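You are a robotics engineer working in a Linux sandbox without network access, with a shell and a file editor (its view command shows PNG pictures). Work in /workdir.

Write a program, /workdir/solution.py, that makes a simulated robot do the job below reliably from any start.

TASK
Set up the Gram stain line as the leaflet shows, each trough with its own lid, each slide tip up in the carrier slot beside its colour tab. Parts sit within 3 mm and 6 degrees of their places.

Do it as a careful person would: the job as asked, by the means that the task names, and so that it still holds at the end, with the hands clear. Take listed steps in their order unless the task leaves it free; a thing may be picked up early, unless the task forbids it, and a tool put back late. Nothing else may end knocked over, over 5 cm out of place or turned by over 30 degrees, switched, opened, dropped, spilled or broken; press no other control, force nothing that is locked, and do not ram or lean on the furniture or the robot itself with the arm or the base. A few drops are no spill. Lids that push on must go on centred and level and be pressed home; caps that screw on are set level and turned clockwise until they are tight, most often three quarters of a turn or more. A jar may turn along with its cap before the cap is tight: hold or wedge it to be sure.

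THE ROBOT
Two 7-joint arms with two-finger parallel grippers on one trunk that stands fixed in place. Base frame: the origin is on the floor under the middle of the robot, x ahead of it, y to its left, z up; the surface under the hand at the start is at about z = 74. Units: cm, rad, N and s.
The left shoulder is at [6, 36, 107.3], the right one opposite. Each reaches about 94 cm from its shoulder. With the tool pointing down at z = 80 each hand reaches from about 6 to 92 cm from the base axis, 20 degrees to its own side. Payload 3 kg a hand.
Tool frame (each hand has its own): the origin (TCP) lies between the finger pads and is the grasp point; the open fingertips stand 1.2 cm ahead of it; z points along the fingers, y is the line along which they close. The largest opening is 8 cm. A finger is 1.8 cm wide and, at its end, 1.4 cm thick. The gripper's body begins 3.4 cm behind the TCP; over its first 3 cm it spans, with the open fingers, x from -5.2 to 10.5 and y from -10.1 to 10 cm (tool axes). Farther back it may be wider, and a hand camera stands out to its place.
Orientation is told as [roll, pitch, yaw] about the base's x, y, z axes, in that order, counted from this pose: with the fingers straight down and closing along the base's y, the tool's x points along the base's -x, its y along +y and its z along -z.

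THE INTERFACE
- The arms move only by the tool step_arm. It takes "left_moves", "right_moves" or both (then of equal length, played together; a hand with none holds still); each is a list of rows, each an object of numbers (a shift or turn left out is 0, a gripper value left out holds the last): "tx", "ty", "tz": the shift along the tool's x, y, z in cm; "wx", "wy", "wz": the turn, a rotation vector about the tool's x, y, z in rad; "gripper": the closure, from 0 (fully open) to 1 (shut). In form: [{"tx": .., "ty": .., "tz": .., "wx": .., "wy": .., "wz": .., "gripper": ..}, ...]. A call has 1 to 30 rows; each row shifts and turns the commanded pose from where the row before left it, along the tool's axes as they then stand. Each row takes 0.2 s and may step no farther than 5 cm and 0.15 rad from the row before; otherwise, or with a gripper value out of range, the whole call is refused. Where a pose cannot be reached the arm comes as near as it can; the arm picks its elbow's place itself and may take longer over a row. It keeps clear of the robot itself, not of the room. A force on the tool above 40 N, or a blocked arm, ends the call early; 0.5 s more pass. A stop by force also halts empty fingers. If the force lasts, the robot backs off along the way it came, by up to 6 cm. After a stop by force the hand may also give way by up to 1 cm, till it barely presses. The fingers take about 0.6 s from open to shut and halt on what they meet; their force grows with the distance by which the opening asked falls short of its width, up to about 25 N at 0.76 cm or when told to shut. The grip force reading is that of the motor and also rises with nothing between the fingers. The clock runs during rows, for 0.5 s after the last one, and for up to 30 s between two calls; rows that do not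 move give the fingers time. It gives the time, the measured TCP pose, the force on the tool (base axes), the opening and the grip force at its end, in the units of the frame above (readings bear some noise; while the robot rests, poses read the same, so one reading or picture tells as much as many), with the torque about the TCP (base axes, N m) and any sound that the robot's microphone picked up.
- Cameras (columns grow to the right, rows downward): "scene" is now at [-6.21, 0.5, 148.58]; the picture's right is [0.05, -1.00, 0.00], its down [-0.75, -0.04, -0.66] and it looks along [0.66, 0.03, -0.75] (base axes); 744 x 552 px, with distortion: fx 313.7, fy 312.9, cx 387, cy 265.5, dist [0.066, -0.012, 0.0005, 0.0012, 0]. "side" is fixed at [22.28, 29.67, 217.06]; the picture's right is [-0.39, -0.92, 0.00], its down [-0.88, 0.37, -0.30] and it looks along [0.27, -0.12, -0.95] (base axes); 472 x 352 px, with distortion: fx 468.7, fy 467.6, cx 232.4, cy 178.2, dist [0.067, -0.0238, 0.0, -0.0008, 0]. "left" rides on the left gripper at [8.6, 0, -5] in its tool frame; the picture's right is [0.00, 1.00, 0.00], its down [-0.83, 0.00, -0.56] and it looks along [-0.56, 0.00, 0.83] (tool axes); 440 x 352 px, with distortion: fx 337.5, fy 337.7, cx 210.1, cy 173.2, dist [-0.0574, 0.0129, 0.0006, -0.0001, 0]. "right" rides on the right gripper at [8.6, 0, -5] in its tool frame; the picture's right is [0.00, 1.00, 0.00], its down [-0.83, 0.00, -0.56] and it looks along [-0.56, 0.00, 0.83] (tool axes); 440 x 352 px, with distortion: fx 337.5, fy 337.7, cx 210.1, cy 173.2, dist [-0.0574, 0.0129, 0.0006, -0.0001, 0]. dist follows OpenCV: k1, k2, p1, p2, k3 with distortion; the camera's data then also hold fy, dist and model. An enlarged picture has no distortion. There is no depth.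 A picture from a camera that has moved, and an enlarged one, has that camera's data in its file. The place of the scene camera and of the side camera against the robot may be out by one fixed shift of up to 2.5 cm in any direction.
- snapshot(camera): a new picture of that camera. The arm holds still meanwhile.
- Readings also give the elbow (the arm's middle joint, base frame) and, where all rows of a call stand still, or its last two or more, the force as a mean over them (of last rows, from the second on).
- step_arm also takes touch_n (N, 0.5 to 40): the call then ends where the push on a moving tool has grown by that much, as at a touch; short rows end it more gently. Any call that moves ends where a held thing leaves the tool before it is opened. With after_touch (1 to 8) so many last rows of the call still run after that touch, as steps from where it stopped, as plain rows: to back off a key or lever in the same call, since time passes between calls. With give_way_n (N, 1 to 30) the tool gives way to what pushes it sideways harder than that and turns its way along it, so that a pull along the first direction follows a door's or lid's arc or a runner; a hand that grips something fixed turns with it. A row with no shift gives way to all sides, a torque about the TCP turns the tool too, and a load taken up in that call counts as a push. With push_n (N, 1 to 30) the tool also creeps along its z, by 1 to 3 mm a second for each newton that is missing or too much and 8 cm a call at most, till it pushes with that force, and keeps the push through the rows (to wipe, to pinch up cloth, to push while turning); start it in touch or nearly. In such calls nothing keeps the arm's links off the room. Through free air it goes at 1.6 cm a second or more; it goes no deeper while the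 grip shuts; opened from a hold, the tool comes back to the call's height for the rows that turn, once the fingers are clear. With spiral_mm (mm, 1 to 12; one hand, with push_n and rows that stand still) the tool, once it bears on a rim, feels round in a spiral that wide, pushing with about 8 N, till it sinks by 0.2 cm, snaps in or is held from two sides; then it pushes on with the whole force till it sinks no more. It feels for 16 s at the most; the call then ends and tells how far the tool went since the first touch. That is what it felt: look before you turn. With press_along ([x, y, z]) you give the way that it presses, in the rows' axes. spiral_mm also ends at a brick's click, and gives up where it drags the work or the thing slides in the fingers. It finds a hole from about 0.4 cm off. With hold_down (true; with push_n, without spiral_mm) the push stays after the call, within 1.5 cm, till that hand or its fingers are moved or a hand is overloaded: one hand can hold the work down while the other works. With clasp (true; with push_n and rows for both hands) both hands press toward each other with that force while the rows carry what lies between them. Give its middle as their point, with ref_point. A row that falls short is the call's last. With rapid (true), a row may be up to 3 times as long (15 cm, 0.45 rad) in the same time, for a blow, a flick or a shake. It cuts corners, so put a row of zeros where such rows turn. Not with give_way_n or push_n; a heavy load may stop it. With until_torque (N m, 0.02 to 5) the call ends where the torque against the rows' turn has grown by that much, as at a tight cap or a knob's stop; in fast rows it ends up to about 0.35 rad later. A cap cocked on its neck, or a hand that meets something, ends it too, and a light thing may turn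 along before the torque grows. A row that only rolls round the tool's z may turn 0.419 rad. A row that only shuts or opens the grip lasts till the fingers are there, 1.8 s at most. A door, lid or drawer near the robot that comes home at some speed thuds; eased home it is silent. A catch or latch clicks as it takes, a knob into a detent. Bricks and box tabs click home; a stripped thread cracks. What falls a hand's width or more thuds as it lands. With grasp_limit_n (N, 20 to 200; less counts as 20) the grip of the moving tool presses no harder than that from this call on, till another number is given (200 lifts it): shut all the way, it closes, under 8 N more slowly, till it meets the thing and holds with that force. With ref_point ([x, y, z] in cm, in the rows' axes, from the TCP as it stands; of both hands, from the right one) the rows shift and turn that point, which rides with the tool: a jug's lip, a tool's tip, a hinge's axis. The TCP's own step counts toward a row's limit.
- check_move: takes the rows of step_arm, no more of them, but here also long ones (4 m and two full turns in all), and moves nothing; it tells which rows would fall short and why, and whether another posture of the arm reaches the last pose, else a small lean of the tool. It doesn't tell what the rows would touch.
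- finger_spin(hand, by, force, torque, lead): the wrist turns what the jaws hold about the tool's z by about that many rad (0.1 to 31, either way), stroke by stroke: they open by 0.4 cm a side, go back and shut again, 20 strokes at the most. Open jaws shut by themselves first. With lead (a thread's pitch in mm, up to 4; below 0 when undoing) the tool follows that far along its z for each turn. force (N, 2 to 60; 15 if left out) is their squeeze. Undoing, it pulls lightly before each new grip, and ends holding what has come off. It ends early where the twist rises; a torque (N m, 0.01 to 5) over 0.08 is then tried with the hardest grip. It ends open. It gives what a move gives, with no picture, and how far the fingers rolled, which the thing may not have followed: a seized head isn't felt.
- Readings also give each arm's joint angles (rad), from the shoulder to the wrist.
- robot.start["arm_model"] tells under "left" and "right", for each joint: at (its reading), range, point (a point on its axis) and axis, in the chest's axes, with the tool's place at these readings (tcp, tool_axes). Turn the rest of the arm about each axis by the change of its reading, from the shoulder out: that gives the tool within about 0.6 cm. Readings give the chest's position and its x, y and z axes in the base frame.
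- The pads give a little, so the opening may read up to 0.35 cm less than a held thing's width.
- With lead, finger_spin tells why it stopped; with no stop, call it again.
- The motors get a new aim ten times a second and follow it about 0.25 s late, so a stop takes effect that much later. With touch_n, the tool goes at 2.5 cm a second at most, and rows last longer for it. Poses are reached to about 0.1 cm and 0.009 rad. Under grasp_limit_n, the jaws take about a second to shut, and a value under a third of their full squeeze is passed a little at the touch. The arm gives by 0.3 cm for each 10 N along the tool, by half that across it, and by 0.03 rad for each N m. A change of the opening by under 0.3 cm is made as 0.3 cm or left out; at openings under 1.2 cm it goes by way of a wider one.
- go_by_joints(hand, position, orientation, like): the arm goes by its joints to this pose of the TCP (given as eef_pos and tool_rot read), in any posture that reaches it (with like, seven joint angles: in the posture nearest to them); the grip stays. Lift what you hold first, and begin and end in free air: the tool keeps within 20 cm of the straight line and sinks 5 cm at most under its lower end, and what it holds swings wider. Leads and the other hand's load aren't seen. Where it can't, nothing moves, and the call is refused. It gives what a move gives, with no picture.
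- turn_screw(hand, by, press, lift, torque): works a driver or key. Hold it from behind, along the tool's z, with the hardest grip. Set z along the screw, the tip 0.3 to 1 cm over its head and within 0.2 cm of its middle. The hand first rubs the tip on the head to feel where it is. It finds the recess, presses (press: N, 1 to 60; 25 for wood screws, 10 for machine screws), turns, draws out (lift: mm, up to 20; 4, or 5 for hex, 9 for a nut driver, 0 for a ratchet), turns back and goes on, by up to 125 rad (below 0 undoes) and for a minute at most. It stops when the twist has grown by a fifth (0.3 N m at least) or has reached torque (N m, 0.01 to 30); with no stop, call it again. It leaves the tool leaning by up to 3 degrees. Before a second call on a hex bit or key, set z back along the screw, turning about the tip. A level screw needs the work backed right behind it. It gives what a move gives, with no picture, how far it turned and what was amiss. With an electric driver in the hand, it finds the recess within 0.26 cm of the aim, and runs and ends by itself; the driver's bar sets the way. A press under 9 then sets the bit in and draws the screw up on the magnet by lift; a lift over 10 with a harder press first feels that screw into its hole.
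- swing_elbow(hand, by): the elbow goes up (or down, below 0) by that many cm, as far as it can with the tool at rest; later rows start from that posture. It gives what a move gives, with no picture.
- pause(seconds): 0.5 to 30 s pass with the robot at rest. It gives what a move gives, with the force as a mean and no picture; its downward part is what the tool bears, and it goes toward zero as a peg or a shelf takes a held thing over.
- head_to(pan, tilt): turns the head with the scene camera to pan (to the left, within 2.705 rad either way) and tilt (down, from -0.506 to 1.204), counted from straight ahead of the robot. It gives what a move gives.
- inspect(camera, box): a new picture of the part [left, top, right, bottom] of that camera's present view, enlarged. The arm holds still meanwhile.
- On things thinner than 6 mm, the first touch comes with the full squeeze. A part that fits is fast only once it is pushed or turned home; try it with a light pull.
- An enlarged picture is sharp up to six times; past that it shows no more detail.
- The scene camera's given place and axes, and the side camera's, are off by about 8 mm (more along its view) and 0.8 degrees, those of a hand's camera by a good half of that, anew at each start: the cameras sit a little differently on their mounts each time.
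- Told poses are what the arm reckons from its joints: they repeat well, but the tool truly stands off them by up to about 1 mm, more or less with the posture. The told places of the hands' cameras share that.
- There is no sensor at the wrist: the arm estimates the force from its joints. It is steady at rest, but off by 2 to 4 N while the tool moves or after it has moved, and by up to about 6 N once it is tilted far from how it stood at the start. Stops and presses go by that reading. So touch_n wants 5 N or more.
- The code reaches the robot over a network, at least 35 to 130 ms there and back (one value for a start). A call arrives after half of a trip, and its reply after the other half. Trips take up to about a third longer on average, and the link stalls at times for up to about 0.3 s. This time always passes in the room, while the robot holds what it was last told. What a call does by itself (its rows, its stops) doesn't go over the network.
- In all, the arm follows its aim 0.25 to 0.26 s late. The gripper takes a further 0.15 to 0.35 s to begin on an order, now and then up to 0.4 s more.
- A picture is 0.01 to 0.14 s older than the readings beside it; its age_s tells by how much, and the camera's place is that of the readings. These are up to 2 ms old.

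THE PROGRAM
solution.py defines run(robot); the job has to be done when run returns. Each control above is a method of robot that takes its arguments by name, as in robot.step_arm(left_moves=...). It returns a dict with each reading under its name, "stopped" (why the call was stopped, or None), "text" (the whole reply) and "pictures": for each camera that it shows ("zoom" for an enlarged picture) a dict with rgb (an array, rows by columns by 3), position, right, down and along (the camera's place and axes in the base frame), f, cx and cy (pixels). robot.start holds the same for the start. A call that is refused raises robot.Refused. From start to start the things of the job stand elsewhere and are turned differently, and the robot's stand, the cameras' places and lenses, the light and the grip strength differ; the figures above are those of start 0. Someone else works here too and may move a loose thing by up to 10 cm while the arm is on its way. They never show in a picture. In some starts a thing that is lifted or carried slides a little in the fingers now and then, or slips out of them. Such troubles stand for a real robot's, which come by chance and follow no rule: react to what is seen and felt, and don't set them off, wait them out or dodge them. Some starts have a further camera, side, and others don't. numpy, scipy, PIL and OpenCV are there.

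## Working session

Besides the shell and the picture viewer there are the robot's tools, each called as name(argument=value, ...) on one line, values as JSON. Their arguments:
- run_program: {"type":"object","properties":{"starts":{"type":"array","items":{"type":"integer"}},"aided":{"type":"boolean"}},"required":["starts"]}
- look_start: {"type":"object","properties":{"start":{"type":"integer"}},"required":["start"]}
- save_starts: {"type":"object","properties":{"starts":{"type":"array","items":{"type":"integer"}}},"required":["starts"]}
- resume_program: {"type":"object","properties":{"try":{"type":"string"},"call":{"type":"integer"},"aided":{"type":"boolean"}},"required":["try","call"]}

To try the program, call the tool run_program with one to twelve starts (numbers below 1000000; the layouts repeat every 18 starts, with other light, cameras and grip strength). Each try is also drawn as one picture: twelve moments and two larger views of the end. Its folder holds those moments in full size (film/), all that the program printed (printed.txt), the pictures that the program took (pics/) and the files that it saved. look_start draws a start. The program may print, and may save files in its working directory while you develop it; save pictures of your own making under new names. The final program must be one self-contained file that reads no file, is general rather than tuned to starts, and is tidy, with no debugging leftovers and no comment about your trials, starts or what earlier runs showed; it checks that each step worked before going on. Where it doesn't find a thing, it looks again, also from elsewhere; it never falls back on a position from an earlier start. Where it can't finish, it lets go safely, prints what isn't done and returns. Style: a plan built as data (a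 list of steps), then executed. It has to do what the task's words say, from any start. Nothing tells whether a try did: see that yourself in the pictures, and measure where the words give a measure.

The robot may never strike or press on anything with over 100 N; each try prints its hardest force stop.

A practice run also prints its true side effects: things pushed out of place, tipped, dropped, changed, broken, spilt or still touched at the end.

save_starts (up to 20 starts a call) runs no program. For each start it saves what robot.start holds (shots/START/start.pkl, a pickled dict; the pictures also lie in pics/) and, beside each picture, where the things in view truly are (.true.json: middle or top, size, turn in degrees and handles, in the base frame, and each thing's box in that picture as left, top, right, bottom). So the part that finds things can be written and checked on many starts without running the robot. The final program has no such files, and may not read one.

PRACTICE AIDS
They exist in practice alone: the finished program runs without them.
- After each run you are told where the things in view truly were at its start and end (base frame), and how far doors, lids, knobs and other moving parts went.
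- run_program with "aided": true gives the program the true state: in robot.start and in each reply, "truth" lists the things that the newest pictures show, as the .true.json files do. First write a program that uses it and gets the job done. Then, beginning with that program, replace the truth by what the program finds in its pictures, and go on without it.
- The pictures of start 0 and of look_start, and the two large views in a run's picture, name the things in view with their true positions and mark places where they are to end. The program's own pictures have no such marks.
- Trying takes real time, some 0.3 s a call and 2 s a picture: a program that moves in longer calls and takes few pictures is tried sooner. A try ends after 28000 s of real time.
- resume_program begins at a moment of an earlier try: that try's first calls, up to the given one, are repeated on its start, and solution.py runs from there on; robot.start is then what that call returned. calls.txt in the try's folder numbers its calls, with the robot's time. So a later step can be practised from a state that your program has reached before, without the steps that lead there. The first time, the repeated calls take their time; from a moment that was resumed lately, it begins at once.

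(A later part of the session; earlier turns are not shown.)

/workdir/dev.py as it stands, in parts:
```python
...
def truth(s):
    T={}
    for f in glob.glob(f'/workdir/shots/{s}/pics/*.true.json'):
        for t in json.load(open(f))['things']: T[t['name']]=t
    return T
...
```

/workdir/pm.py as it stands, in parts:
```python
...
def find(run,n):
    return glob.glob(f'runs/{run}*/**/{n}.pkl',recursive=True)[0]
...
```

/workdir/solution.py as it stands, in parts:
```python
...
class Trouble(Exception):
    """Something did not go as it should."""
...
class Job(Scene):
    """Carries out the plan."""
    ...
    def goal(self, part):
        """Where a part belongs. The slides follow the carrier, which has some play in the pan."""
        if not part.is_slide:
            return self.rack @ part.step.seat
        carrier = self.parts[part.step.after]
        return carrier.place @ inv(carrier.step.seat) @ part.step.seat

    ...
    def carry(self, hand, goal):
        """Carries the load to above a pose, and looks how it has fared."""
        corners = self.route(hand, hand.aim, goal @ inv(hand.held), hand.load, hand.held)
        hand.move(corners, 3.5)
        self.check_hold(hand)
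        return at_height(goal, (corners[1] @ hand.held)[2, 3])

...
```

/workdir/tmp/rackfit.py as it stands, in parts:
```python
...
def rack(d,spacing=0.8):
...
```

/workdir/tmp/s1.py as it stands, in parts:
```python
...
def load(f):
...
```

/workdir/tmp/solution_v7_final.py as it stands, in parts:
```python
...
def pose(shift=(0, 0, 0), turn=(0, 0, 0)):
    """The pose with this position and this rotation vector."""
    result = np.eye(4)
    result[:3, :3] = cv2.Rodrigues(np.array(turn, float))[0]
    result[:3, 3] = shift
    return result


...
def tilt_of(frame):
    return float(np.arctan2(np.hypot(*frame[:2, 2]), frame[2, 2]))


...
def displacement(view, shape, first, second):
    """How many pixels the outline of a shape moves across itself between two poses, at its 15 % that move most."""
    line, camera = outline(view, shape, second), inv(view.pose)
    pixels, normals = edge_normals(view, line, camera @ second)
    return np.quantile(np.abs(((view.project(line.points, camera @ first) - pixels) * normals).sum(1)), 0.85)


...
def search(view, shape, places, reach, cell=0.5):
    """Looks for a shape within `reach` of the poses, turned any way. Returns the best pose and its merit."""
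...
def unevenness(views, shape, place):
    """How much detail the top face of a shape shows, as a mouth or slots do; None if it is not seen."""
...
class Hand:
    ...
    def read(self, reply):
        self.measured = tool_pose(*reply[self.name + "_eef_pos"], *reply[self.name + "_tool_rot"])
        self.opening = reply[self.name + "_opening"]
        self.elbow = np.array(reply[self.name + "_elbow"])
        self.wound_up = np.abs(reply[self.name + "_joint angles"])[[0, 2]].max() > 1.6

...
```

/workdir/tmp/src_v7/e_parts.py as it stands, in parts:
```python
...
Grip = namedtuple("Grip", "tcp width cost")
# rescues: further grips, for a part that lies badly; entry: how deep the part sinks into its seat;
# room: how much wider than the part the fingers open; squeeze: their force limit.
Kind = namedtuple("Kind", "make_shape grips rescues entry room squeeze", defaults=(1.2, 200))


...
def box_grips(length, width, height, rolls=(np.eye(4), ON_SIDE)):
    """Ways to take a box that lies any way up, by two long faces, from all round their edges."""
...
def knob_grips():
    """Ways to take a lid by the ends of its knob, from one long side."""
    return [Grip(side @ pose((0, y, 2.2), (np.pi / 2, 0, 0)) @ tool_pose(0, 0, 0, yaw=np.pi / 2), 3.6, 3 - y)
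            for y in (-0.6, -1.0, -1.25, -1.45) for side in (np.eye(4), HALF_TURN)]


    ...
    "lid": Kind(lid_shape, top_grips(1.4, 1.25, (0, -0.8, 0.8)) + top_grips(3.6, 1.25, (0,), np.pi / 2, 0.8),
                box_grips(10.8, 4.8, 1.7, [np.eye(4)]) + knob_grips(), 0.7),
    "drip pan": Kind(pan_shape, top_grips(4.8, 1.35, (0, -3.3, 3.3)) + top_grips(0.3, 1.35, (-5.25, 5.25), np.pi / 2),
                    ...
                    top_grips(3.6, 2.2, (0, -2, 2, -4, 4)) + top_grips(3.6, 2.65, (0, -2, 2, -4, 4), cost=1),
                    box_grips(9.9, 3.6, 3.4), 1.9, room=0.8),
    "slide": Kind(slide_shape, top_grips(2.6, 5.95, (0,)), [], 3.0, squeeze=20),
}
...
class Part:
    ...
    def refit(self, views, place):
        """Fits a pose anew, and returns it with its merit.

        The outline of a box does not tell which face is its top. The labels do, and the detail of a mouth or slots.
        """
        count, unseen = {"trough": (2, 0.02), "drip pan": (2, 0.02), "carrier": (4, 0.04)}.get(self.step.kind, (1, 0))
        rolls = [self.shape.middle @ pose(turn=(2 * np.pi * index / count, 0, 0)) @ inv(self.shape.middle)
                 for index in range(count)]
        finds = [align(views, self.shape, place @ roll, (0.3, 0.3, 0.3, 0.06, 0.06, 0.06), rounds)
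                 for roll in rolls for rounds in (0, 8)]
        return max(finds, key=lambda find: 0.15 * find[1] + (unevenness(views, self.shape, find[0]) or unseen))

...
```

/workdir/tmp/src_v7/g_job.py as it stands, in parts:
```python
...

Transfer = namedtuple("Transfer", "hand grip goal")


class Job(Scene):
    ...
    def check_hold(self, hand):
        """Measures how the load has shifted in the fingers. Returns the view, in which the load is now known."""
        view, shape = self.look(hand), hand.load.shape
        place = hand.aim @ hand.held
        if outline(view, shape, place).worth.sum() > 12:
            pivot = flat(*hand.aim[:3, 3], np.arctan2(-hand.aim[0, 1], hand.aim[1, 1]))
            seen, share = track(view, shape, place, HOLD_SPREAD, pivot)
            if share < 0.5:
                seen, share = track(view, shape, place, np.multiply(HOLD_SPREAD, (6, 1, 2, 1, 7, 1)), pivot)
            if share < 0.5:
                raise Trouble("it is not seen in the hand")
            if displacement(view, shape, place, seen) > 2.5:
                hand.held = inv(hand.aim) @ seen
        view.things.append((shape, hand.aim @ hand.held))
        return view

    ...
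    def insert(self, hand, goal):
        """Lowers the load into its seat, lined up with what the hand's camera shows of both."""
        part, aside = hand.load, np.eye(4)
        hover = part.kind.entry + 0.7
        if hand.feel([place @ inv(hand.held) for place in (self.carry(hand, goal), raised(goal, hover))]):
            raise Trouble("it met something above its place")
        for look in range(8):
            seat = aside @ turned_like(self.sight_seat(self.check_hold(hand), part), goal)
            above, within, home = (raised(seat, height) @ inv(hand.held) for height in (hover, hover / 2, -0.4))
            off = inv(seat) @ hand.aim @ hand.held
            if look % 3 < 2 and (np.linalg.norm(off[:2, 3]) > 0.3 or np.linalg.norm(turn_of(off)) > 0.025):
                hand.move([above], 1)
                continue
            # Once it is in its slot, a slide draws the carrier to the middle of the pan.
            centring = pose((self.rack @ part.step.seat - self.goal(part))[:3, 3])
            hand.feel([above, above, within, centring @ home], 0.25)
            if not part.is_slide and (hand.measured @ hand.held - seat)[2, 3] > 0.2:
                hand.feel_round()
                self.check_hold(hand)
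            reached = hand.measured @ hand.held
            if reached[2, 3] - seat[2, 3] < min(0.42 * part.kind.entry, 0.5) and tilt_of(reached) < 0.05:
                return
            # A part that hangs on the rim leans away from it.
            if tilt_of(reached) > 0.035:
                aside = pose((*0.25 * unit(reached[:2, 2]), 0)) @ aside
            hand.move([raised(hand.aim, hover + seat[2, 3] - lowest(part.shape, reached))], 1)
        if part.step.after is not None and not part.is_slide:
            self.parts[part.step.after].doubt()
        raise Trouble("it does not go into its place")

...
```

```bash
cd /workdir; cat > tmp/sl.py <<'E'
import re,glob,sys,numpy as np
for f in sorted(glob.glob('runs/*/log.txt')):
    L=open(f).read().split('\n')
    out=[]
    i=0
    while i<len(L):
        m=re.search(r'choose (\w+) slide \(',L[i])
        if not m: i+=1; continue
        c=m.group(1); tr=[]; j=i+1; truth=[]; touches=0
        while j<len(L) and not re.search(r'choose |inspect_seat',L[j]):
            t=re.search(r'track %s \[(.*)\|(.*)\] ([\d.]+)'%c,L[j])
            if t: tr.append([float(x) for x in (t.group(1)+' '+t.group(2)+' '+t.group(3)).split()])
            t=re.search(r'(pick|check_hold).*TRUE (\[.*?\]) yaw (\S+) tilt (\S+)',L[j])
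            if t: truth.append(t.group(4))
            j+=1
        if len(tr)>=4:
            out.append('%s far %+.3f(x%+.2f) near %+.3f(x%+.2f z%+.2f) held %+.3f %+.3f n=%d true %s'%(c[:3],tr[0][4],tr[0][0],tr[1][4],tr[1][0],tr[1][2],tr[2][4],tr[3][4],len(tr),','.join(truth[:3])))
        i=j
    if out: print(f); print('\n'.join('   '+o for o in out))
E
./py tmp/sl.py | tail -150
```

```text
runs/017_start45/log.txt
   whi far -0.033(x-0.12) near -0.009(x+0.08 z-0.02) held +0.012 +0.006 n=5 true 
   ora far +0.033(x-0.01) near -0.003(x+0.02 z-0.01) held +0.011 +0.012 n=5 true 
   yel far -0.037(x-0.08) near -0.008(x+0.10 z-0.01) held +0.005 +0.006 n=5 true 
   blu far +0.019(x-0.15) near -0.003(x-0.02 z-0.02) held +0.020 +0.019 n=5 true 
   pin far +0.030(x+0.03) near -0.002(x+0.01 z-0.02) held +0.008 +0.008 n=5 true 
   gre far +0.027(x-0.01) near -0.001(x+0.01 z-0.01) held +0.011 +0.011 n=5 true 
runs/017_start46/log.txt
   whi far -0.041(x-0.04) near -0.003(x+0.05 z-0.04) held +0.003 +0.003 n=5 true 
   ora far +0.030(x+0.04) near -0.004(x-0.01 z-0.06) held +0.005 +0.006 n=5 true 
   yel far -0.038(x-0.02) near -0.008(x+0.01 z-0.04) held +0.001 +0.001 n=5 true 
   blu far +0.029(x+0.03) near -0.002(x+0.01 z-0.02) held +0.013 +0.013 n=5 true 
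   pin far +0.027(x+0.03) near +0.001(x-0.02 z-0.00) held +0.005 +0.003 n=5 true 
   gre far +0.029(x+0.02) near -0.002(x+0.02 z-0.04) held +0.008 +0.008 n=5 true 
runs/017_start47/log.txt
   whi far -0.039(x-0.13) near -0.003(x+0.04 z-0.05) held +0.001 +0.000 n=5 true 
   ora far +0.031(x+0.05) near -0.007(x+0.04 z-0.03) held +0.013 +0.015 n=5 true 
   yel far -0.037(x-0.03) near -0.009(x+0.08 z-0.01) held +0.005 +0.005 n=5 true 
   blu far +0.023(x-0.05) near -0.005(x-0.01 z-0.05) held +0.018 +0.018 n=5 true 
   pin far +0.034(x+0.03) near -0.003(x+0.01 z-0.02) held +0.009 +0.009 n=5 true 
   gre far +0.020(x-0.00) near -0.002(x-0.00 z-0.03) held +0.017 +0.017 n=5 true 
runs/017_start48/log.txt
   whi far -0.034(x+0.00) near -0.008(x+0.09 z-0.04) held +0.000 +0.001 n=5 true 
   ora far +0.033(x+0.14) near -0.003(x+0.02 z-0.03) held +0.006 +0.007 n=6 true 
   yel far -0.032(x+0.05) near -0.014(x+0.10 z-0.03) held +0.006 +0.007 n=5 true 
   blu far +0.035(x+0.04) near -0.002(x+0.03 z-0.02) held +0.007 +0.007 n=5 true 
   pin far +0.023(x+0.05) near +0.003(x+0.00 z-0.02) held +0.006 +0.006 n=5 true 
   gre far +0.031(x+0.11) near -0.001(x+0.02 z-0.02) held +0.009 +0.009 n=5 true 
runs/017_start49/log.txt
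   whi far -0.033(x+0.00) near -0.006(x+0.10 z-0.03) held -0.000 +0.002 n=5 true 
   ora far +0.022(x+0.16) near +0.002(x-0.01 z-0.01) held +0.011 +0.012 n=5 true 
   yel far -0.031(x+0.05) near -0.001(x-0.03 z+0.01) held -0.005 -0.005 n=5 true 
   blu far +0.032(x+0.10) near -0.006(x+0.03 z-0.03) held +0.014 +0.016 n=5 true 
   pin far +0.015(x+0.09) near +0.001(x-0.03 z-0.01) held +0.018 +0.019 n=5 true 
   gre far +0.031(x+0.14) near -0.001(x+0.01 z-0.01) held +0.011 +0.012 n=5 true 
runs/017_start50/log.txt
   whi far -0.028(x-0.11) near +0.001(x+0.01 z-0.02) held -0.013 -0.011 n=5 true 
   ora far +0.034(x+0.04) near +0.002(x+0.00 z-0.01) held +0.012 +0.013 n=5 true 
   yel far -0.032(x-0.03) near +0.002(x+0.03 z+0.00) held -0.008 -0.008 n=5 true 
   blu far +0.026(x-0.04) near +0.004(x+0.01 z-0.01) held +0.009 +0.008 n=5 true 
   pin far +0.033(x+0.04) near -0.002(x+0.03 z-0.03) held +0.011 +0.011 n=5 true 
   gre far +0.021(x+0.05) near +0.007(x+0.02 z-0.01) held +0.013 +0.013 n=5 true 
runs/017_start51/log.txt
   whi far -0.037(x-0.10) near -0.001(x+0.07 z-0.02) held -0.003 -0.003 n=5 true 
   ora far +0.026(x-0.04) near +0.012(x-0.07 z+0.04) held +0.004 +0.006 n=5 true 
   yel far -0.044(x-0.09) near -0.003(x-0.01 z+0.00) held +0.004 +0.003 n=5 true 
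   blu far +0.023(x-0.08) near +0.001(x-0.04 z-0.01) held +0.013 +0.013 n=5 true 
   pin far +0.035(x-0.00) near -0.000(x-0.01 z-0.02) held +0.007 +0.007 n=5 true 
   gre far +0.028(x-0.09) near +0.001(x+0.01 z+0.00) held +0.010 +0.010 n=5 true 
runs/017_start52/log.txt
   whi far -0.042(x-0.27) near -0.005(x+0.01 z-0.02) held +0.004 +0.004 n=5 true 
   ora far +0.019(x-0.12) near -0.004(x-0.02 z-0.03) held +0.019 +0.021 n=5 true 
   yel far -0.050(x-0.18) near -0.003(x+0.00 z-0.03) held +0.012 +0.012 n=5 true 
   blu far +0.011(x-0.09) near -0.006(x-0.04 z-0.01) held +0.030 +0.029 n=5 true 
   pin far +0.034(x+0.05) near -0.006(x+0.03 z-0.04) held +0.006 +0.001 n=5 true 
   gre far +0.012(x-0.11) near -0.006(x-0.02 z-0.02) held +0.025 +0.003 n=5 true 
runs/017_start53/log.txt
   whi far -0.049(x-0.26) near -0.004(x+0.04 z-0.05) held +0.008 +0.008 n=6 true 
   ora far +0.031(x+0.02) near -0.002(x+0.00 z-0.02) held +0.007 +0.012 n=5 true 
   yel far -0.043(x-0.04) near -0.002(x+0.02 z-0.01) held -0.010 -0.010 n=5 true 
   blu far +0.009(x-0.19) near -0.006(x-0.03 z-0.05) held +0.027 +0.005 n=6 true 
   pin far +0.034(x+0.02) near -0.001(x+0.02 z-0.03) held +0.001 +0.001 n=5 true 
   gre far +0.027(x+0.03) near -0.005(x-0.03 z-0.03) held +0.013 +0.015 n=5 true 
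runs/017_start54/log.txt
   whi far -0.032(x-0.10) near -0.001(x+0.04 z-0.02) held -0.008 -0.007 n=5 true 
   ora far +0.032(x+0.04) near +0.001(x+0.03 z-0.03) held +0.002 +0.004 n=5 true 
   yel far -0.035(x-0.04) near +0.000(x+0.04 z-0.01) held -0.006 -0.005 n=6 true 
   blu far +0.026(x+0.06) near -0.014(x+0.04 z-0.08) held +0.020 +0.022 n=5 true 
   pin far +0.031(x+0.07) near -0.002(x+0.02 z-0.04) held +0.008 +0.009 n=5 true 
   gre far +0.025(x+0.03) near +0.004(x+0.04 z-0.03) held +0.009 +0.009 n=5 true 
runs/017_start55/log.txt
   whi far -0.050(x-0.29) near -0.027(x+0.14 z-0.10) held +0.020 +0.020 n=6 true 
   ora far -0.003(x-0.07) near -0.013(x+0.06 z-0.13) held +0.028 +0.029 n=5 true 
   yel far -0.068(x-0.13) near -0.010(x+0.07 z-0.11) held +0.018 +0.018 n=6 true 
   blu far +0.002(x-0.14) near -0.016(x+0.04 z-0.08) held +0.031 +0.031 n=6 true 
   pin far +0.030(x+0.05) near -0.001(x-0.00 z-0.04) held +0.007 +0.005 n=5 true 
   gre far -0.003(x-0.09) near -0.014(x+0.07 z-0.09) held +0.031 +0.031 n=6 true 
runs/017_start56/log.txt
   whi far -0.032(x-0.19) near -0.002(x+0.05 z-0.03) held -0.005 -0.004 n=5 true 
   ora far +0.027(x+0.08) near +0.005(x+0.01 z-0.01) held +0.012 +0.016 n=6 true 
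   yel far -0.036(x+0.01) near +0.004(x+0.03 z-0.00) held -0.004 -0.004 n=5 true 
   blu far +0.021(x-0.02) near -0.001(x-0.00 z-0.03) held +0.020 +0.019 n=5 true 
   pin far +0.038(x-0.01) near -0.001(x+0.06 z-0.02) held +0.011 +0.011 n=5 true 
   gre far +0.020(x-0.03) near -0.001(x-0.00 z-0.02) held +0.020 +0.020 n=5 true 
runs/018_start48/log.txt
   whi far -0.028(x-0.02) near -0.017(x+0.15 z-0.07) held +0.001 +0.002 n=5 true 2,0,0
   ora far +0.025(x+0.16) near -0.009(x+0.08 z-0.06) held +0.016 +0.016 n=5 true 2,2,1
   yel far -0.036(x+0.05) near -0.016(x+0.12 z-0.05) held +0.005 +0.005 n=6 true 3,0,0
   blu far +0.034(x+0.07) near -0.010(x+0.09 z-0.04) held +0.014 +0.012 n=5 true 2,2,1
   pin far +0.021(x+0.09) near -0.004(x-0.03 z-0.04) held +0.012 +0.012 n=5 true 2,2,2
   gre far +0.006(x+0.25) near +0.007(x-0.00 z-0.02) held +0.019 +0.023 n=7 true 2,2,2
runs/018_start52/log.txt
   whi far -0.045(x-0.26) near -0.007(x+0.02 z-0.04) held +0.007 +0.007 n=5 true 2,1,1
   ora far +0.014(x-0.10) near -0.002(x-0.00 z-0.02) held +0.023 +0.023 n=5 true 3,2,2
   yel far -0.048(x-0.16) near -0.005(x+0.00 z-0.01) held +0.012 +0.012 n=5 true 2,1,1
   blu far +0.013(x-0.14) near -0.006(x-0.01 z-0.03) held +0.029 +0.004 n=5 true 3,2,0
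   pin far +0.031(x+0.05) near +0.002(x+0.01 z-0.02) held +0.006 +0.006 n=5 true 2,1,1
   gre far +0.012(x-0.10) near -0.004(x-0.04 z-0.01) held +0.022 +0.004 n=5 true 2,2,0
runs/018_start54/log.txt
   whi far -0.037(x-0.04) near +0.004(x+0.01 z+0.01) held -0.008 -0.007 n=6 true 2,0,0
   ora far +0.033(x+0.08) near -0.004(x-0.01 z-0.04) held -0.008 +0.009 n=5 true 2,1,1
   yel far -0.035(x-0.03) near +0.001(x+0.05 z-0.01) held -0.006 -0.006 n=5 true 2,0,0
   blu far +0.037(x+0.08) near +0.001(x+0.02 z-0.03) held +0.006 +0.006 n=5 true 2,0,0
   pin far +0.027(x+0.08) near +0.006(x+0.03 z-0.02) held +0.007 +0.007 n=5 true 2,0,1
   gre far +0.017(x+0.12) near +0.001(x-0.00 z-0.03) held +0.016 +0.016 n=5 true 2,1,1
runs/018_start57/log.txt
   whi far -0.039(x-0.08) near -0.005(x+0.04 z-0.03) held +0.003 +0.001 n=5 true 2,0,1
   ora far +0.026(x-0.01) near -0.001(x+0.00 z-0.02) held +0.013 +0.015 n=5 true 2,1,1
   yel far -0.042(x-0.05) near -0.004(x+0.02 z-0.02) held +0.007 +0.006 n=5 true 2,0,0
   blu far +0.024(x+0.03) near -0.002(x+0.02 z-0.04) held +0.016 +0.016 n=5 true 2,1,1
   pin far +0.035(x-0.02) near -0.003(x+0.01 z-0.04) held +0.014 +0.014 n=5 true 2,1,1
   gre far +0.024(x-0.01) near +0.001(x+0.01 z-0.02) held +0.015 +0.014 n=5 true 2,1,1
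runs/018_start58/log.txt
   whi far -0.036(x-0.26) near -0.000(x+0.06 z-0.03) held -0.004 -0.003 n=5 true 3,1,0
   ora far +0.004(x-0.09) near -0.001(x-0.00 z-0.04) held +0.020 +0.021 n=6 true 2,2,2
   yel far -0.047(x-0.19) near -0.005(x+0.02 z-0.02) held +0.009 +0.009 n=5 true 2,1,1
   blu far +0.014(x-0.08) near -0.004(x+0.03 z-0.06) held +0.020 +0.006 n=5 true 2,2,1
   pin far +0.024(x+0.04) near -0.001(x-0.03 z-0.01) held +0.014 +0.014 n=5 true 2,1,1
   gre far +0.006(x-0.07) near -0.002(x+0.01 z-0.04) held +0.027 +0.028 n=6 true 2,2,2
runs/018_start59/log.txt
   whi far -0.020(x+0.03) near +0.002(x+0.03 z-0.02) held -0.022 -0.001 n=5 true 3,1,0
   ora far +0.030(x+0.26) near +0.003(x-0.01 z+0.01) held +0.007 +0.006 n=5 true 3,1,0
   yel far -0.028(x+0.12) near +0.005(x+0.03 z+0.01) held -0.011 -0.001 n=5 true 3,1,0
   blu far +0.034(x+0.16) near -0.004(x+0.05 z-0.02) held +0.011 +0.011 n=5 true 2,1,1
   pin far +0.019(x+0.07) near -0.006(x+0.00 z-0.06) held +0.016 +0.014 n=6 true 3,2,2
   gre far +0.028(x+0.26) near +0.003(x-0.00 z+0.02) held +0.011 +0.012 n=5 true 3,1,1
runs/018_start60/log.txt
   whi far -0.020(x-0.09) near -0.015(x+0.02 z+0.02) held +0.004 +0.004 n=5 true 3,0,1
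   ora far +0.025(x+0.00) near -0.003(x-0.03 z-0.03) held +0.005 +0.005 n=6 true 2,1,1
   yel far -0.041(x-0.04) near -0.002(x-0.03 z-0.01) held -0.005 -0.005 n=5 true 2,0,0
   blu far +0.012(x-0.05) near -0.003(x-0.02 z-0.01) held +0.020 +0.020 n=5 true 3,2,2
   pin far +0.023(x+0.03) near -0.004(x+0.00 z-0.04) held +0.009 +0.009 n=5 true 2,1,1
   gre far +0.011(x+0.02) near +0.006(x-0.03 z-0.02) held +0.010 +0.010 n=5 true 3,1,1
runs/018_start61/log.txt
   whi far -0.037(x-0.11) near -0.005(x+0.07 z-0.02) held +0.005 +0.003 n=5 true 2,0,0
   ora far +0.029(x+0.06) near -0.001(x-0.02 z-0.02) held +0.009 +0.011 n=5 true 2,1,0
   yel far -0.040(x-0.13) near -0.014(x+0.08 z-0.04) held +0.014 +0.013 n=5 true 3,1,1
   blu far +0.018(x-0.06) near -0.002(x+0.03 z-0.04) held +0.022 +0.021 n=5 true 3,2,2
   pin far +0.035(x+0.05) near -0.008(x+0.01 z-0.03) held +0.012 +0.012 n=5 true 2,1,1
   gre far +0.022(x-0.04) near -0.006(x+0.02 z-0.04) held +0.019 +0.019 n=6 true 2,1,2
runs/026_start77/log.txt
   whi far -0.036(x-0.11) near -0.003(x+0.04 z-0.02) held -0.002 -0.002 n=5 true 
   ora far +0.023(x+0.03) near +0.002(x-0.01 z-0.03) held +0.007 +0.007 n=5 true 
   yel far -0.039(x-0.05) near -0.000(x+0.00 z-0.01) held -0.002 -0.002 n=5 true 
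   blu far +0.023(x-0.01) near -0.000(x+0.01 z-0.03) held +0.016 +0.014 n=5 true 
   pin far +0.021(x+0.09) near +0.006(x-0.00 z-0.02) held +0.011 +0.010 n=6 true 
   gre far +0.016(x+0.06) near +0.000(x-0.00 z-0.03) held +0.014 +0.014 n=5 true 
runs/040_start112/log.txt
   whi far -0.037(x-0.14) near -0.027(x+0.14 z-0.08) held +0.014 +0.014 n=5 true 2,1,1
   ora far +0.016(x+0.03) near -0.021(x+0.12 z-0.10) held +0.026 +0.029 n=12 true 2,3,3
```

```bash
cd /workdir; python - <<'E'
import re
p='src/e_parts.py'; s=open(p).read()
s=s.replace('''# rescues: further grips, for a part that lies badly; entry: how deep the part sinks into its seat;
# room: how much wider than the part the fingers open; squeeze: their force limit.
Kind = namedtuple("Kind", "make_shape grips rescues entry room squeeze", defaults=(1.2, 200))''',
'''# rescues: further grips, for a part that lies badly; entry: how deep the part sinks into its seat;
# slack: how much of that it slides down by itself; room: how much wider than the part the fingers open;
# squeeze: their force limit.
Kind = namedtuple("Kind", "make_shape grips rescues entry slack room squeeze", defaults=(0.47, 1.2, 200))''')
s=s.replace("knob_grips(), 0.7),","knob_grips(), 0.7, slack=0.3),")
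s=s.replace("box_grips(9.9, 3.6, 3.4), 1.9, room=0.8),","box_grips(9.9, 3.6, 3.4), 1.9, slack=0.5, room=0.8),")
s=s.replace("[], 3.0, squeeze=20),","[], 3.0, slack=1.5, squeeze=20),")
s=s.replace('''        return max(finds, key=lambda find: 0.15 * find[1] + (unevenness(views, self.shape, find[0]) or unseen))''',
'''        return max(finds, key=lambda find: 0.15 * find[1] + (count > 1 and unevenness(views, self.shape, find[0])
                                                             or unseen))''')
open(p,'w').write(s)
p='src/g_job.py'; s=open(p).read()
s=s.replace('''            if displacement(view, shape, place, seen) > 2.5:''','''            if hand.load.is_slide or displacement(view, shape, place, seen) > 2.5:''')
s=s.replace('''        part, aside = hand.load, np.eye(4)
''','''        part, aside, sidesteps = hand.load, np.eye(4), itertools.cycle(SIDESTEPS)
''')
s=s.replace('''            if reached[2, 3] - seat[2, 3] < min(0.42 * part.kind.entry, 0.5) and tilt_of(reached) < 0.05:
                return
            # A part that hangs on the rim leans away from it.
            if tilt_of(reached) > 0.035:
                aside''','''            if reached[2, 3] - seat[2, 3] < part.kind.slack and (part.is_slide or tilt_of(reached) < 0.05):
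                return
            if part.is_slide:
                aside = pose(next(sidesteps) * self.rack[:3, 0])
            elif tilt_of(reached) > 0.035:
                # A part that hangs on the rim leans away from it.
                aside''')
s=s.replace('''
Transfer = namedtuple''','''# Where a slide that has missed its slot is tried next, along the carrier.
SIDESTEPS = (0.15, -0.15, 0.3, -0.3, 0)

Transfer = namedtuple''')
open(p,'w').write(s)
E
diff -r src tmp/src_v7; cat tmp/dumpstate.py; cat tmp/h96.py; ./py tmp/dumpstate.py 040_start112:208; head -c 1500 tmp/states.py
```

```text
diff -r src/e_parts.py tmp/src_v7/e_parts.py
12,14c12,13
< # slack: how much of that it slides down by itself; room: how much wider than the part the fingers open;
< # squeeze: their force limit.
< Kind = namedtuple("Kind", "make_shape grips rescues entry slack room squeeze", defaults=(0.47, 1.2, 200))
---
> # room: how much wider than the part the fingers open; squeeze: their force limit.
> Kind = namedtuple("Kind", "make_shape grips rescues entry room squeeze", defaults=(1.2, 200))
55c54
<                 box_grips(10.8, 4.8, 1.7, [np.eye(4)]) + knob_grips(), 0.7, slack=0.3),
---
>                 box_grips(10.8, 4.8, 1.7, [np.eye(4)]) + knob_grips(), 0.7),
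60,61c59,60
<                     box_grips(9.9, 3.6, 3.4), 1.9, slack=0.5, room=0.8),
<     "slide": Kind(slide_shape, top_grips(2.6, 5.95, (0,)), [], 3.0, slack=1.5, squeeze=20),
---
>                     box_grips(9.9, 3.6, 3.4), 1.9, room=0.8),
>     "slide": Kind(slide_shape, top_grips(2.6, 5.95, (0,)), [], 3.0, squeeze=20),
130,131c129
<         return max(finds, key=lambda find: 0.15 * find[1] + (count > 1 and unevenness(views, self.shape, find[0])
<                                                              or unseen))
---
>         return max(finds, key=lambda find: 0.15 * find[1] + (unevenness(views, self.shape, find[0]) or unseen))
diff -r src/g_job.py tmp/src_v7/g_job.py
8,9d7
< # Where a slide that has missed its slot is tried next, along the carrier.
< SIDESTEPS = (0.15, -0.15, 0.3, -0.3, 0)
245c243
<             if hand.load.is_slide or displacement(view, shape, place, seen) > 2.5:
---
>             if displacement(view, shape, place, seen) > 2.5:
272c270
<         part, aside, sidesteps = hand.load, np.eye(4), itertools.cycle(SIDESTEPS)
---
>         part, aside = hand.load, np.eye(4)
290c288
<             if reached[2, 3] - seat[2, 3] < part.kind.slack and (part.is_slide or tilt_of(reached) < 0.05):
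---
>             if reached[2, 3] - seat[2, 3] < min(0.42 * part.kind.entry, 0.5) and tilt_of(reached) < 0.05:
292,295c290,291
<             if part.is_slide:
<                 aside = pose(next(sidesteps) * self.rack[:3, 0])
<             elif tilt_of(reached) > 0.035:
<                 # A part that hangs on the rim leans away from it.
---
>             # A part that hangs on the rim leans away from it.
>             if tilt_of(reached) > 0.035:
"""RUN:CALL ... -> tmp/states.pkl : the job's state when that call has returned"""
import sys,os,pickle,tempfile,base64,zlib
sys.path.insert(0,'/workdir')
from tmp.replay import *
from multiprocessing import Pool
class Stop(BaseException): pass
def one(arg):
    run,call=arg.split(':'); call=int(call)
    os.chdir(tempfile.mkdtemp()); ns={}; src=open('/workdir/runs/%s/solution.py'%run).read()
    exec(compile(src,'s','exec'),ns); ns['_draw']=lambda *a:None; ns['_log']=lambda *a:None; ns['print']=lambda *a:None
    ns['_pk']=type('x',(),dict(dump=staticmethod(lambda *a:None)))
    import glob; ids=sorted(glob.glob('/workdir/runs/%s/id_*.pk'%run)); queue=[pickle.load(open(f,'rb'))['result'] for f in ids]
    ns['Scene'].identify=lambda *a:queue.pop(0)
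    jobs=[]; init=ns['Job'].__init__
    def i2(s,r): jobs.append(s); init(s,r)
    ns['Job'].__init__=i2
    class R(Replay):
        def __getattr__(s,name):
            if s.n>=call: raise Stop
            return Replay.__getattr__(s,name)
    r=R(run)
    try: ns['run'](r)
    except Stop: pass
    j=jobs[0]; L=lambda a:None if a is None else np.asarray(a).tolist()
    st=dict(rack=L(j.rack),stand=L(j.stand),leaflet=L(j.leaflet),cams=[(L(c.correction),L(c.bench_colour)) for c in [h.camera for h in j.hands]+[j.head]],
      parts={k:(L(p.place),bool(p.seated),bool(p.lost)) for k,p in j.parts.items()},start={k:r.start[k] for k in ('chest position','arm_model','left_joint angles','right_joint angles','head pan, tilt')},
      pos=r.R[r.n][2].get('left_eef_pos'),clock=r.R[r.n][2].get('clock'))
    print(arg,r.n,r.R[r.n][0],st['clock'],[k for k,v in st['parts'].items() if not v[1]],flush=True); return st
if __name__=='__main__':
    with Pool(2) as P: S=P.map(one,sys.argv[1:],1)
    open('/workdir/tmp/states.py','w').write('_STATES = '+repr(S)+'''
_prepare = Job.prepare
_init = Job.__init__
def __init__(self, robot):
    st = min(_STATES, key=lambda s: abs(s['clock'] - robot.start['clock'])); self.st = st
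    robot.start = {**robot.start, **st['start']}; robot.start['pictures'] = robot.snapshot(camera='scene')['pictures']; _init(self, robot)
def prepare(self):
    st = self.st; A = lambda a: None if a is None else np.array(a)
    self.rack, self.stand, self.leaflet = A(st['rack']), A(st['stand']), A(st['leaflet'])
    for c, (a, b) in zip([h.camera for h in self.hands] + [self.head], st['cams']): c.correction, c.bench_colour = A(a), A(b)
    self.parts = {(s.kind, s.colour): Part(s) for s in make_plan(TIP_COLOURS)}
    for k, (pl, se, lo) in st['parts'].items(): p = self.parts[k]; p.place, p.seated, p.lost, p.dropped = A(pl), se, lo, True
Job.prepare, Job.__init__ = prepare, __init__
''')
_p2 = Job.prepare
def prepare(self):
    _p2(self)
    p = self.parts['lid', 'purple']; p.place, p.seated, p.lost = self.goal(p), True, False
    c = self.parts['lid', 'brown']; c.place = flat(65, -10, self.level()); c.doubt()
Job.prepare = prepare
_do2 = Job.do_step
def do_step(self, part):
    if part.name != 'brown lid': part.seated = True
    else: _do2(self, part)
Job.do_step = do_step
Job.review = lambda self: self.park_all()
040_start112:208 208 step_arm 385.5 [('carrier', 'black'), ('slide', 'white'), ('slide', 'orange'), ('slide', 'yellow'), ('slide', 'blue'), ('slide', 'pink'), ('slide', 'green')]
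_STATES = [{'rack': [[0.9999977507546369, -0.0021209633818154235, 0.0, 60.167684874152606], [0.0021209633818154243, 0.9999977507546369, 0.0, -4.924691517104143], [0.0, 0.0, 1.0, 74.50877219478481], [0.0, 0.0, 0.0, 1.0]], 'stand': [[0.9999970363914272, -0.002434585870795555, 0.0, 72.39659770921456], [0.0024345858707955545, 0.9999970363914275, 0.0, -6.0201497284353565], [0.0, 0.0, 1.0, 74.00877219478481], [0.0, 0.0, 0.0, 1.0]], 'leaflet': [[0.8699041408058844, -0.10453810783934205, 0.4820151136822853, 85.63032274499665], [0.09125994447241258, 0.9945208136670499, 0.050989937418289694, -9.137935103699023], [-0.4847044546356764, -0.00036768519009414586, 0.8746779158432736, 74.00877219478481], [0.0, 0.0, 0.0, 1.0]], 'cams': [([[0.9999597179101577, 0.007156563480300111, 0.005417209262173422, -0.1638428432026742], [-0.007141839516920485, 0.9999707634122138, -0.0027324803949516185, -0.028517072397360343], [-0.005436606050864428, 0.002693681485750822, 0.9999815935279514, -0.8357813078307677], [0.0, 0.0, 0.0, 1.0]], [141.42877197265625, 149.07040405273438, 151.17103576660156]), ([[0.9999565318556433, 0.002369232722323943, 0.009017823215234018, 0.16913422124392247], [-0.0023658942774939374, 0.9999971287427409, -0.0003808550140499311, 0.3219536613935876], [-0.009018699656905398, 0.00035950324264881185, 0.9999592660773323, -0.5480391733421582], [0.0, 0.0, 0.0, 1.0]], [137.84185791015625, 142.15640258789062, 142.45086669921875]), ([[0.9999443255911195, -0.01020071848938313, -0.0027001963672
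```

```bash
cd /workdir; python - <<'E'
p='src/e_parts.py'; s=open(p).read()
s=s.replace('''        return max(finds, key=lambda find: 0.15 * find[1] + (count > 1 and unevenness(views, self.shape, find[0])
                                                             or unseen))''','''        if count == 1:
            return max(finds, key=lambda find: find[1])
        return max(finds, key=lambda find: 0.15 * find[1] + (unevenness(views, self.shape, find[0]) or unseen))''')
open(p,'w').write(s)
E
cat > tmp/h112.py <<'E'
_p2 = Job.prepare
def prepare(self):
    _p2(self)
    p = self.parts['carrier', 'black']; p.place, p.seated, p.lost = self.goal(p), True, False
Job.prepare = prepare
_ss = Job.sight_seat
def sight_seat(self, view, part):
    seat = _ss(self, view, part)
    if part.is_slide and part.place is None:
        c = part.step.colour
        if c == 'blue': seat = pose((0.35, 0, 0)) @ seat
        if c == 'green': seat = pose((-0.35, 0, 0)) @ seat
    return seat
Job.sight_seat = sight_seat
_ch = Job.check_hold
def check_hold(self, hand):
    v = _ch(self, hand)
    if hand.load.step.colour == 'pink':
        if not hasattr(hand.load, 'h0'): hand.load.h0 = hand.held @ pose(turn=(0, -0.045, 0))
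        hand.held = hand.load.h0
    return v
Job.check_hold = check_hold
_ins = Job.insert
def insert(self, hand, goal):
    if hand.load.step.colour == 'yellow' and not hasattr(hand.load, 'once'):
        hand.load.once = 1; self.carry(hand, goal); raise Trouble('on purpose')
    _ins(self, hand, goal)
Job.insert = insert
E
./build.sh && cat tmp/states.py tmp/h112.py >> solution.py; python -m py_compile solution.py
```

```text
(no output)
```

resume_program(try="040_start112", call=208, aided=true)

```text
start 112: the program ran to its end; ended at 636 s after 147 calls; force stops 0; side effects: none; picture: runs/041_start112/film.png
truly, at the start (base frame, cm): purple stain trough middle [69.7, -44.6, 77.0], turned -105.0 degrees; purple trough lid middle [60.8, 35.0, 75.3], turned 14.0 degrees; brown stain trough middle [48.2, 17.7, 77.0], turned -27.0 degrees; brown trough lid middle [52.2, -42.5, 75.3], turned -94.0 degrees; white stain trough middle [68.2, -33.0, 77.0], turned -91.0 degrees; white trough lid middle [69.5, 18.4, 75.3], turned -86.0 degrees; red stain trough middle [48.0, 31.2, 77.0], turned -179.0 degrees; red trough lid middle [52.0, -32.7, 75.3], turned -95.0 degrees; drip pan middle [46.1, 3.1, 75.1], turned 104.0 degrees; slide carrier middle [47.0, -22.4, 75.7], turned -5.0 degrees; green-tipped slide middle [72.6, -8.8, 78.6], turned -90.0 degrees; pink-tipped slide middle [72.5, 8.0, 78.6], turned -90.0 degrees; blue-tipped slide middle [72.6, -20.0, 78.6], turned -90.0 degrees; yellow-tipped slide middle [72.3, -3.2, 78.6], turned -90.0 degrees; orange-tipped slide middle [72.5, 2.4, 78.6], turned -90.0 degrees; white-tipped slide middle [72.3, -14.4, 78.6], turned -90.0 degrees
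truly, at the end (base frame, cm): purple stain trough middle [60.1, 10.3, 77.5], turned -90.0 degrees; purple trough lid middle [60.1, 10.3, 81.1], turned 90.0 degrees; brown stain trough middle [60.1, 2.8, 77.5], turned -90.0 degrees; brown trough lid middle [60.1, 2.8, 81.1], turned -90.0 degrees; white stain trough middle [60.2, -4.8, 77.5], turned -90.0 degrees; white trough lid middle [60.2, -4.8, 81.1], turned -90.0 degrees; red stain trough middle [60.2, -12.5, 77.5], turned -90.0 degrees; red trough lid middle [60.2, -12.5, 81.1], turned -90.0 degrees; drip pan middle [60.2, -20.1, 75.6], turned 90.0 degrees; slide carrier middle [60.1, -20.1, 76.6], turned -91.0 degrees; green-tipped slide middle [56.3, -20.1, 79.1], turned -91.0 degrees; pink-tipped slide middle [57.9, -20.2, 79.1], turned -91.0 degrees; blue-tipped slide middle [59.4, -20.1, 79.1], turned -90.0 degrees; yellow-tipped slide middle [60.9, -20.1, 79.1], turned -91.0 degrees; orange-tipped slide middle [62.4, -20.2, 79.1], turned -91.0 degrees; white-tipped slide middle [63.8, -20.2, 79.1], turned -91.0 degrees
yellow slide: on purpose
The stain line is set up.
clock 636.2 real 843 calls 147
```

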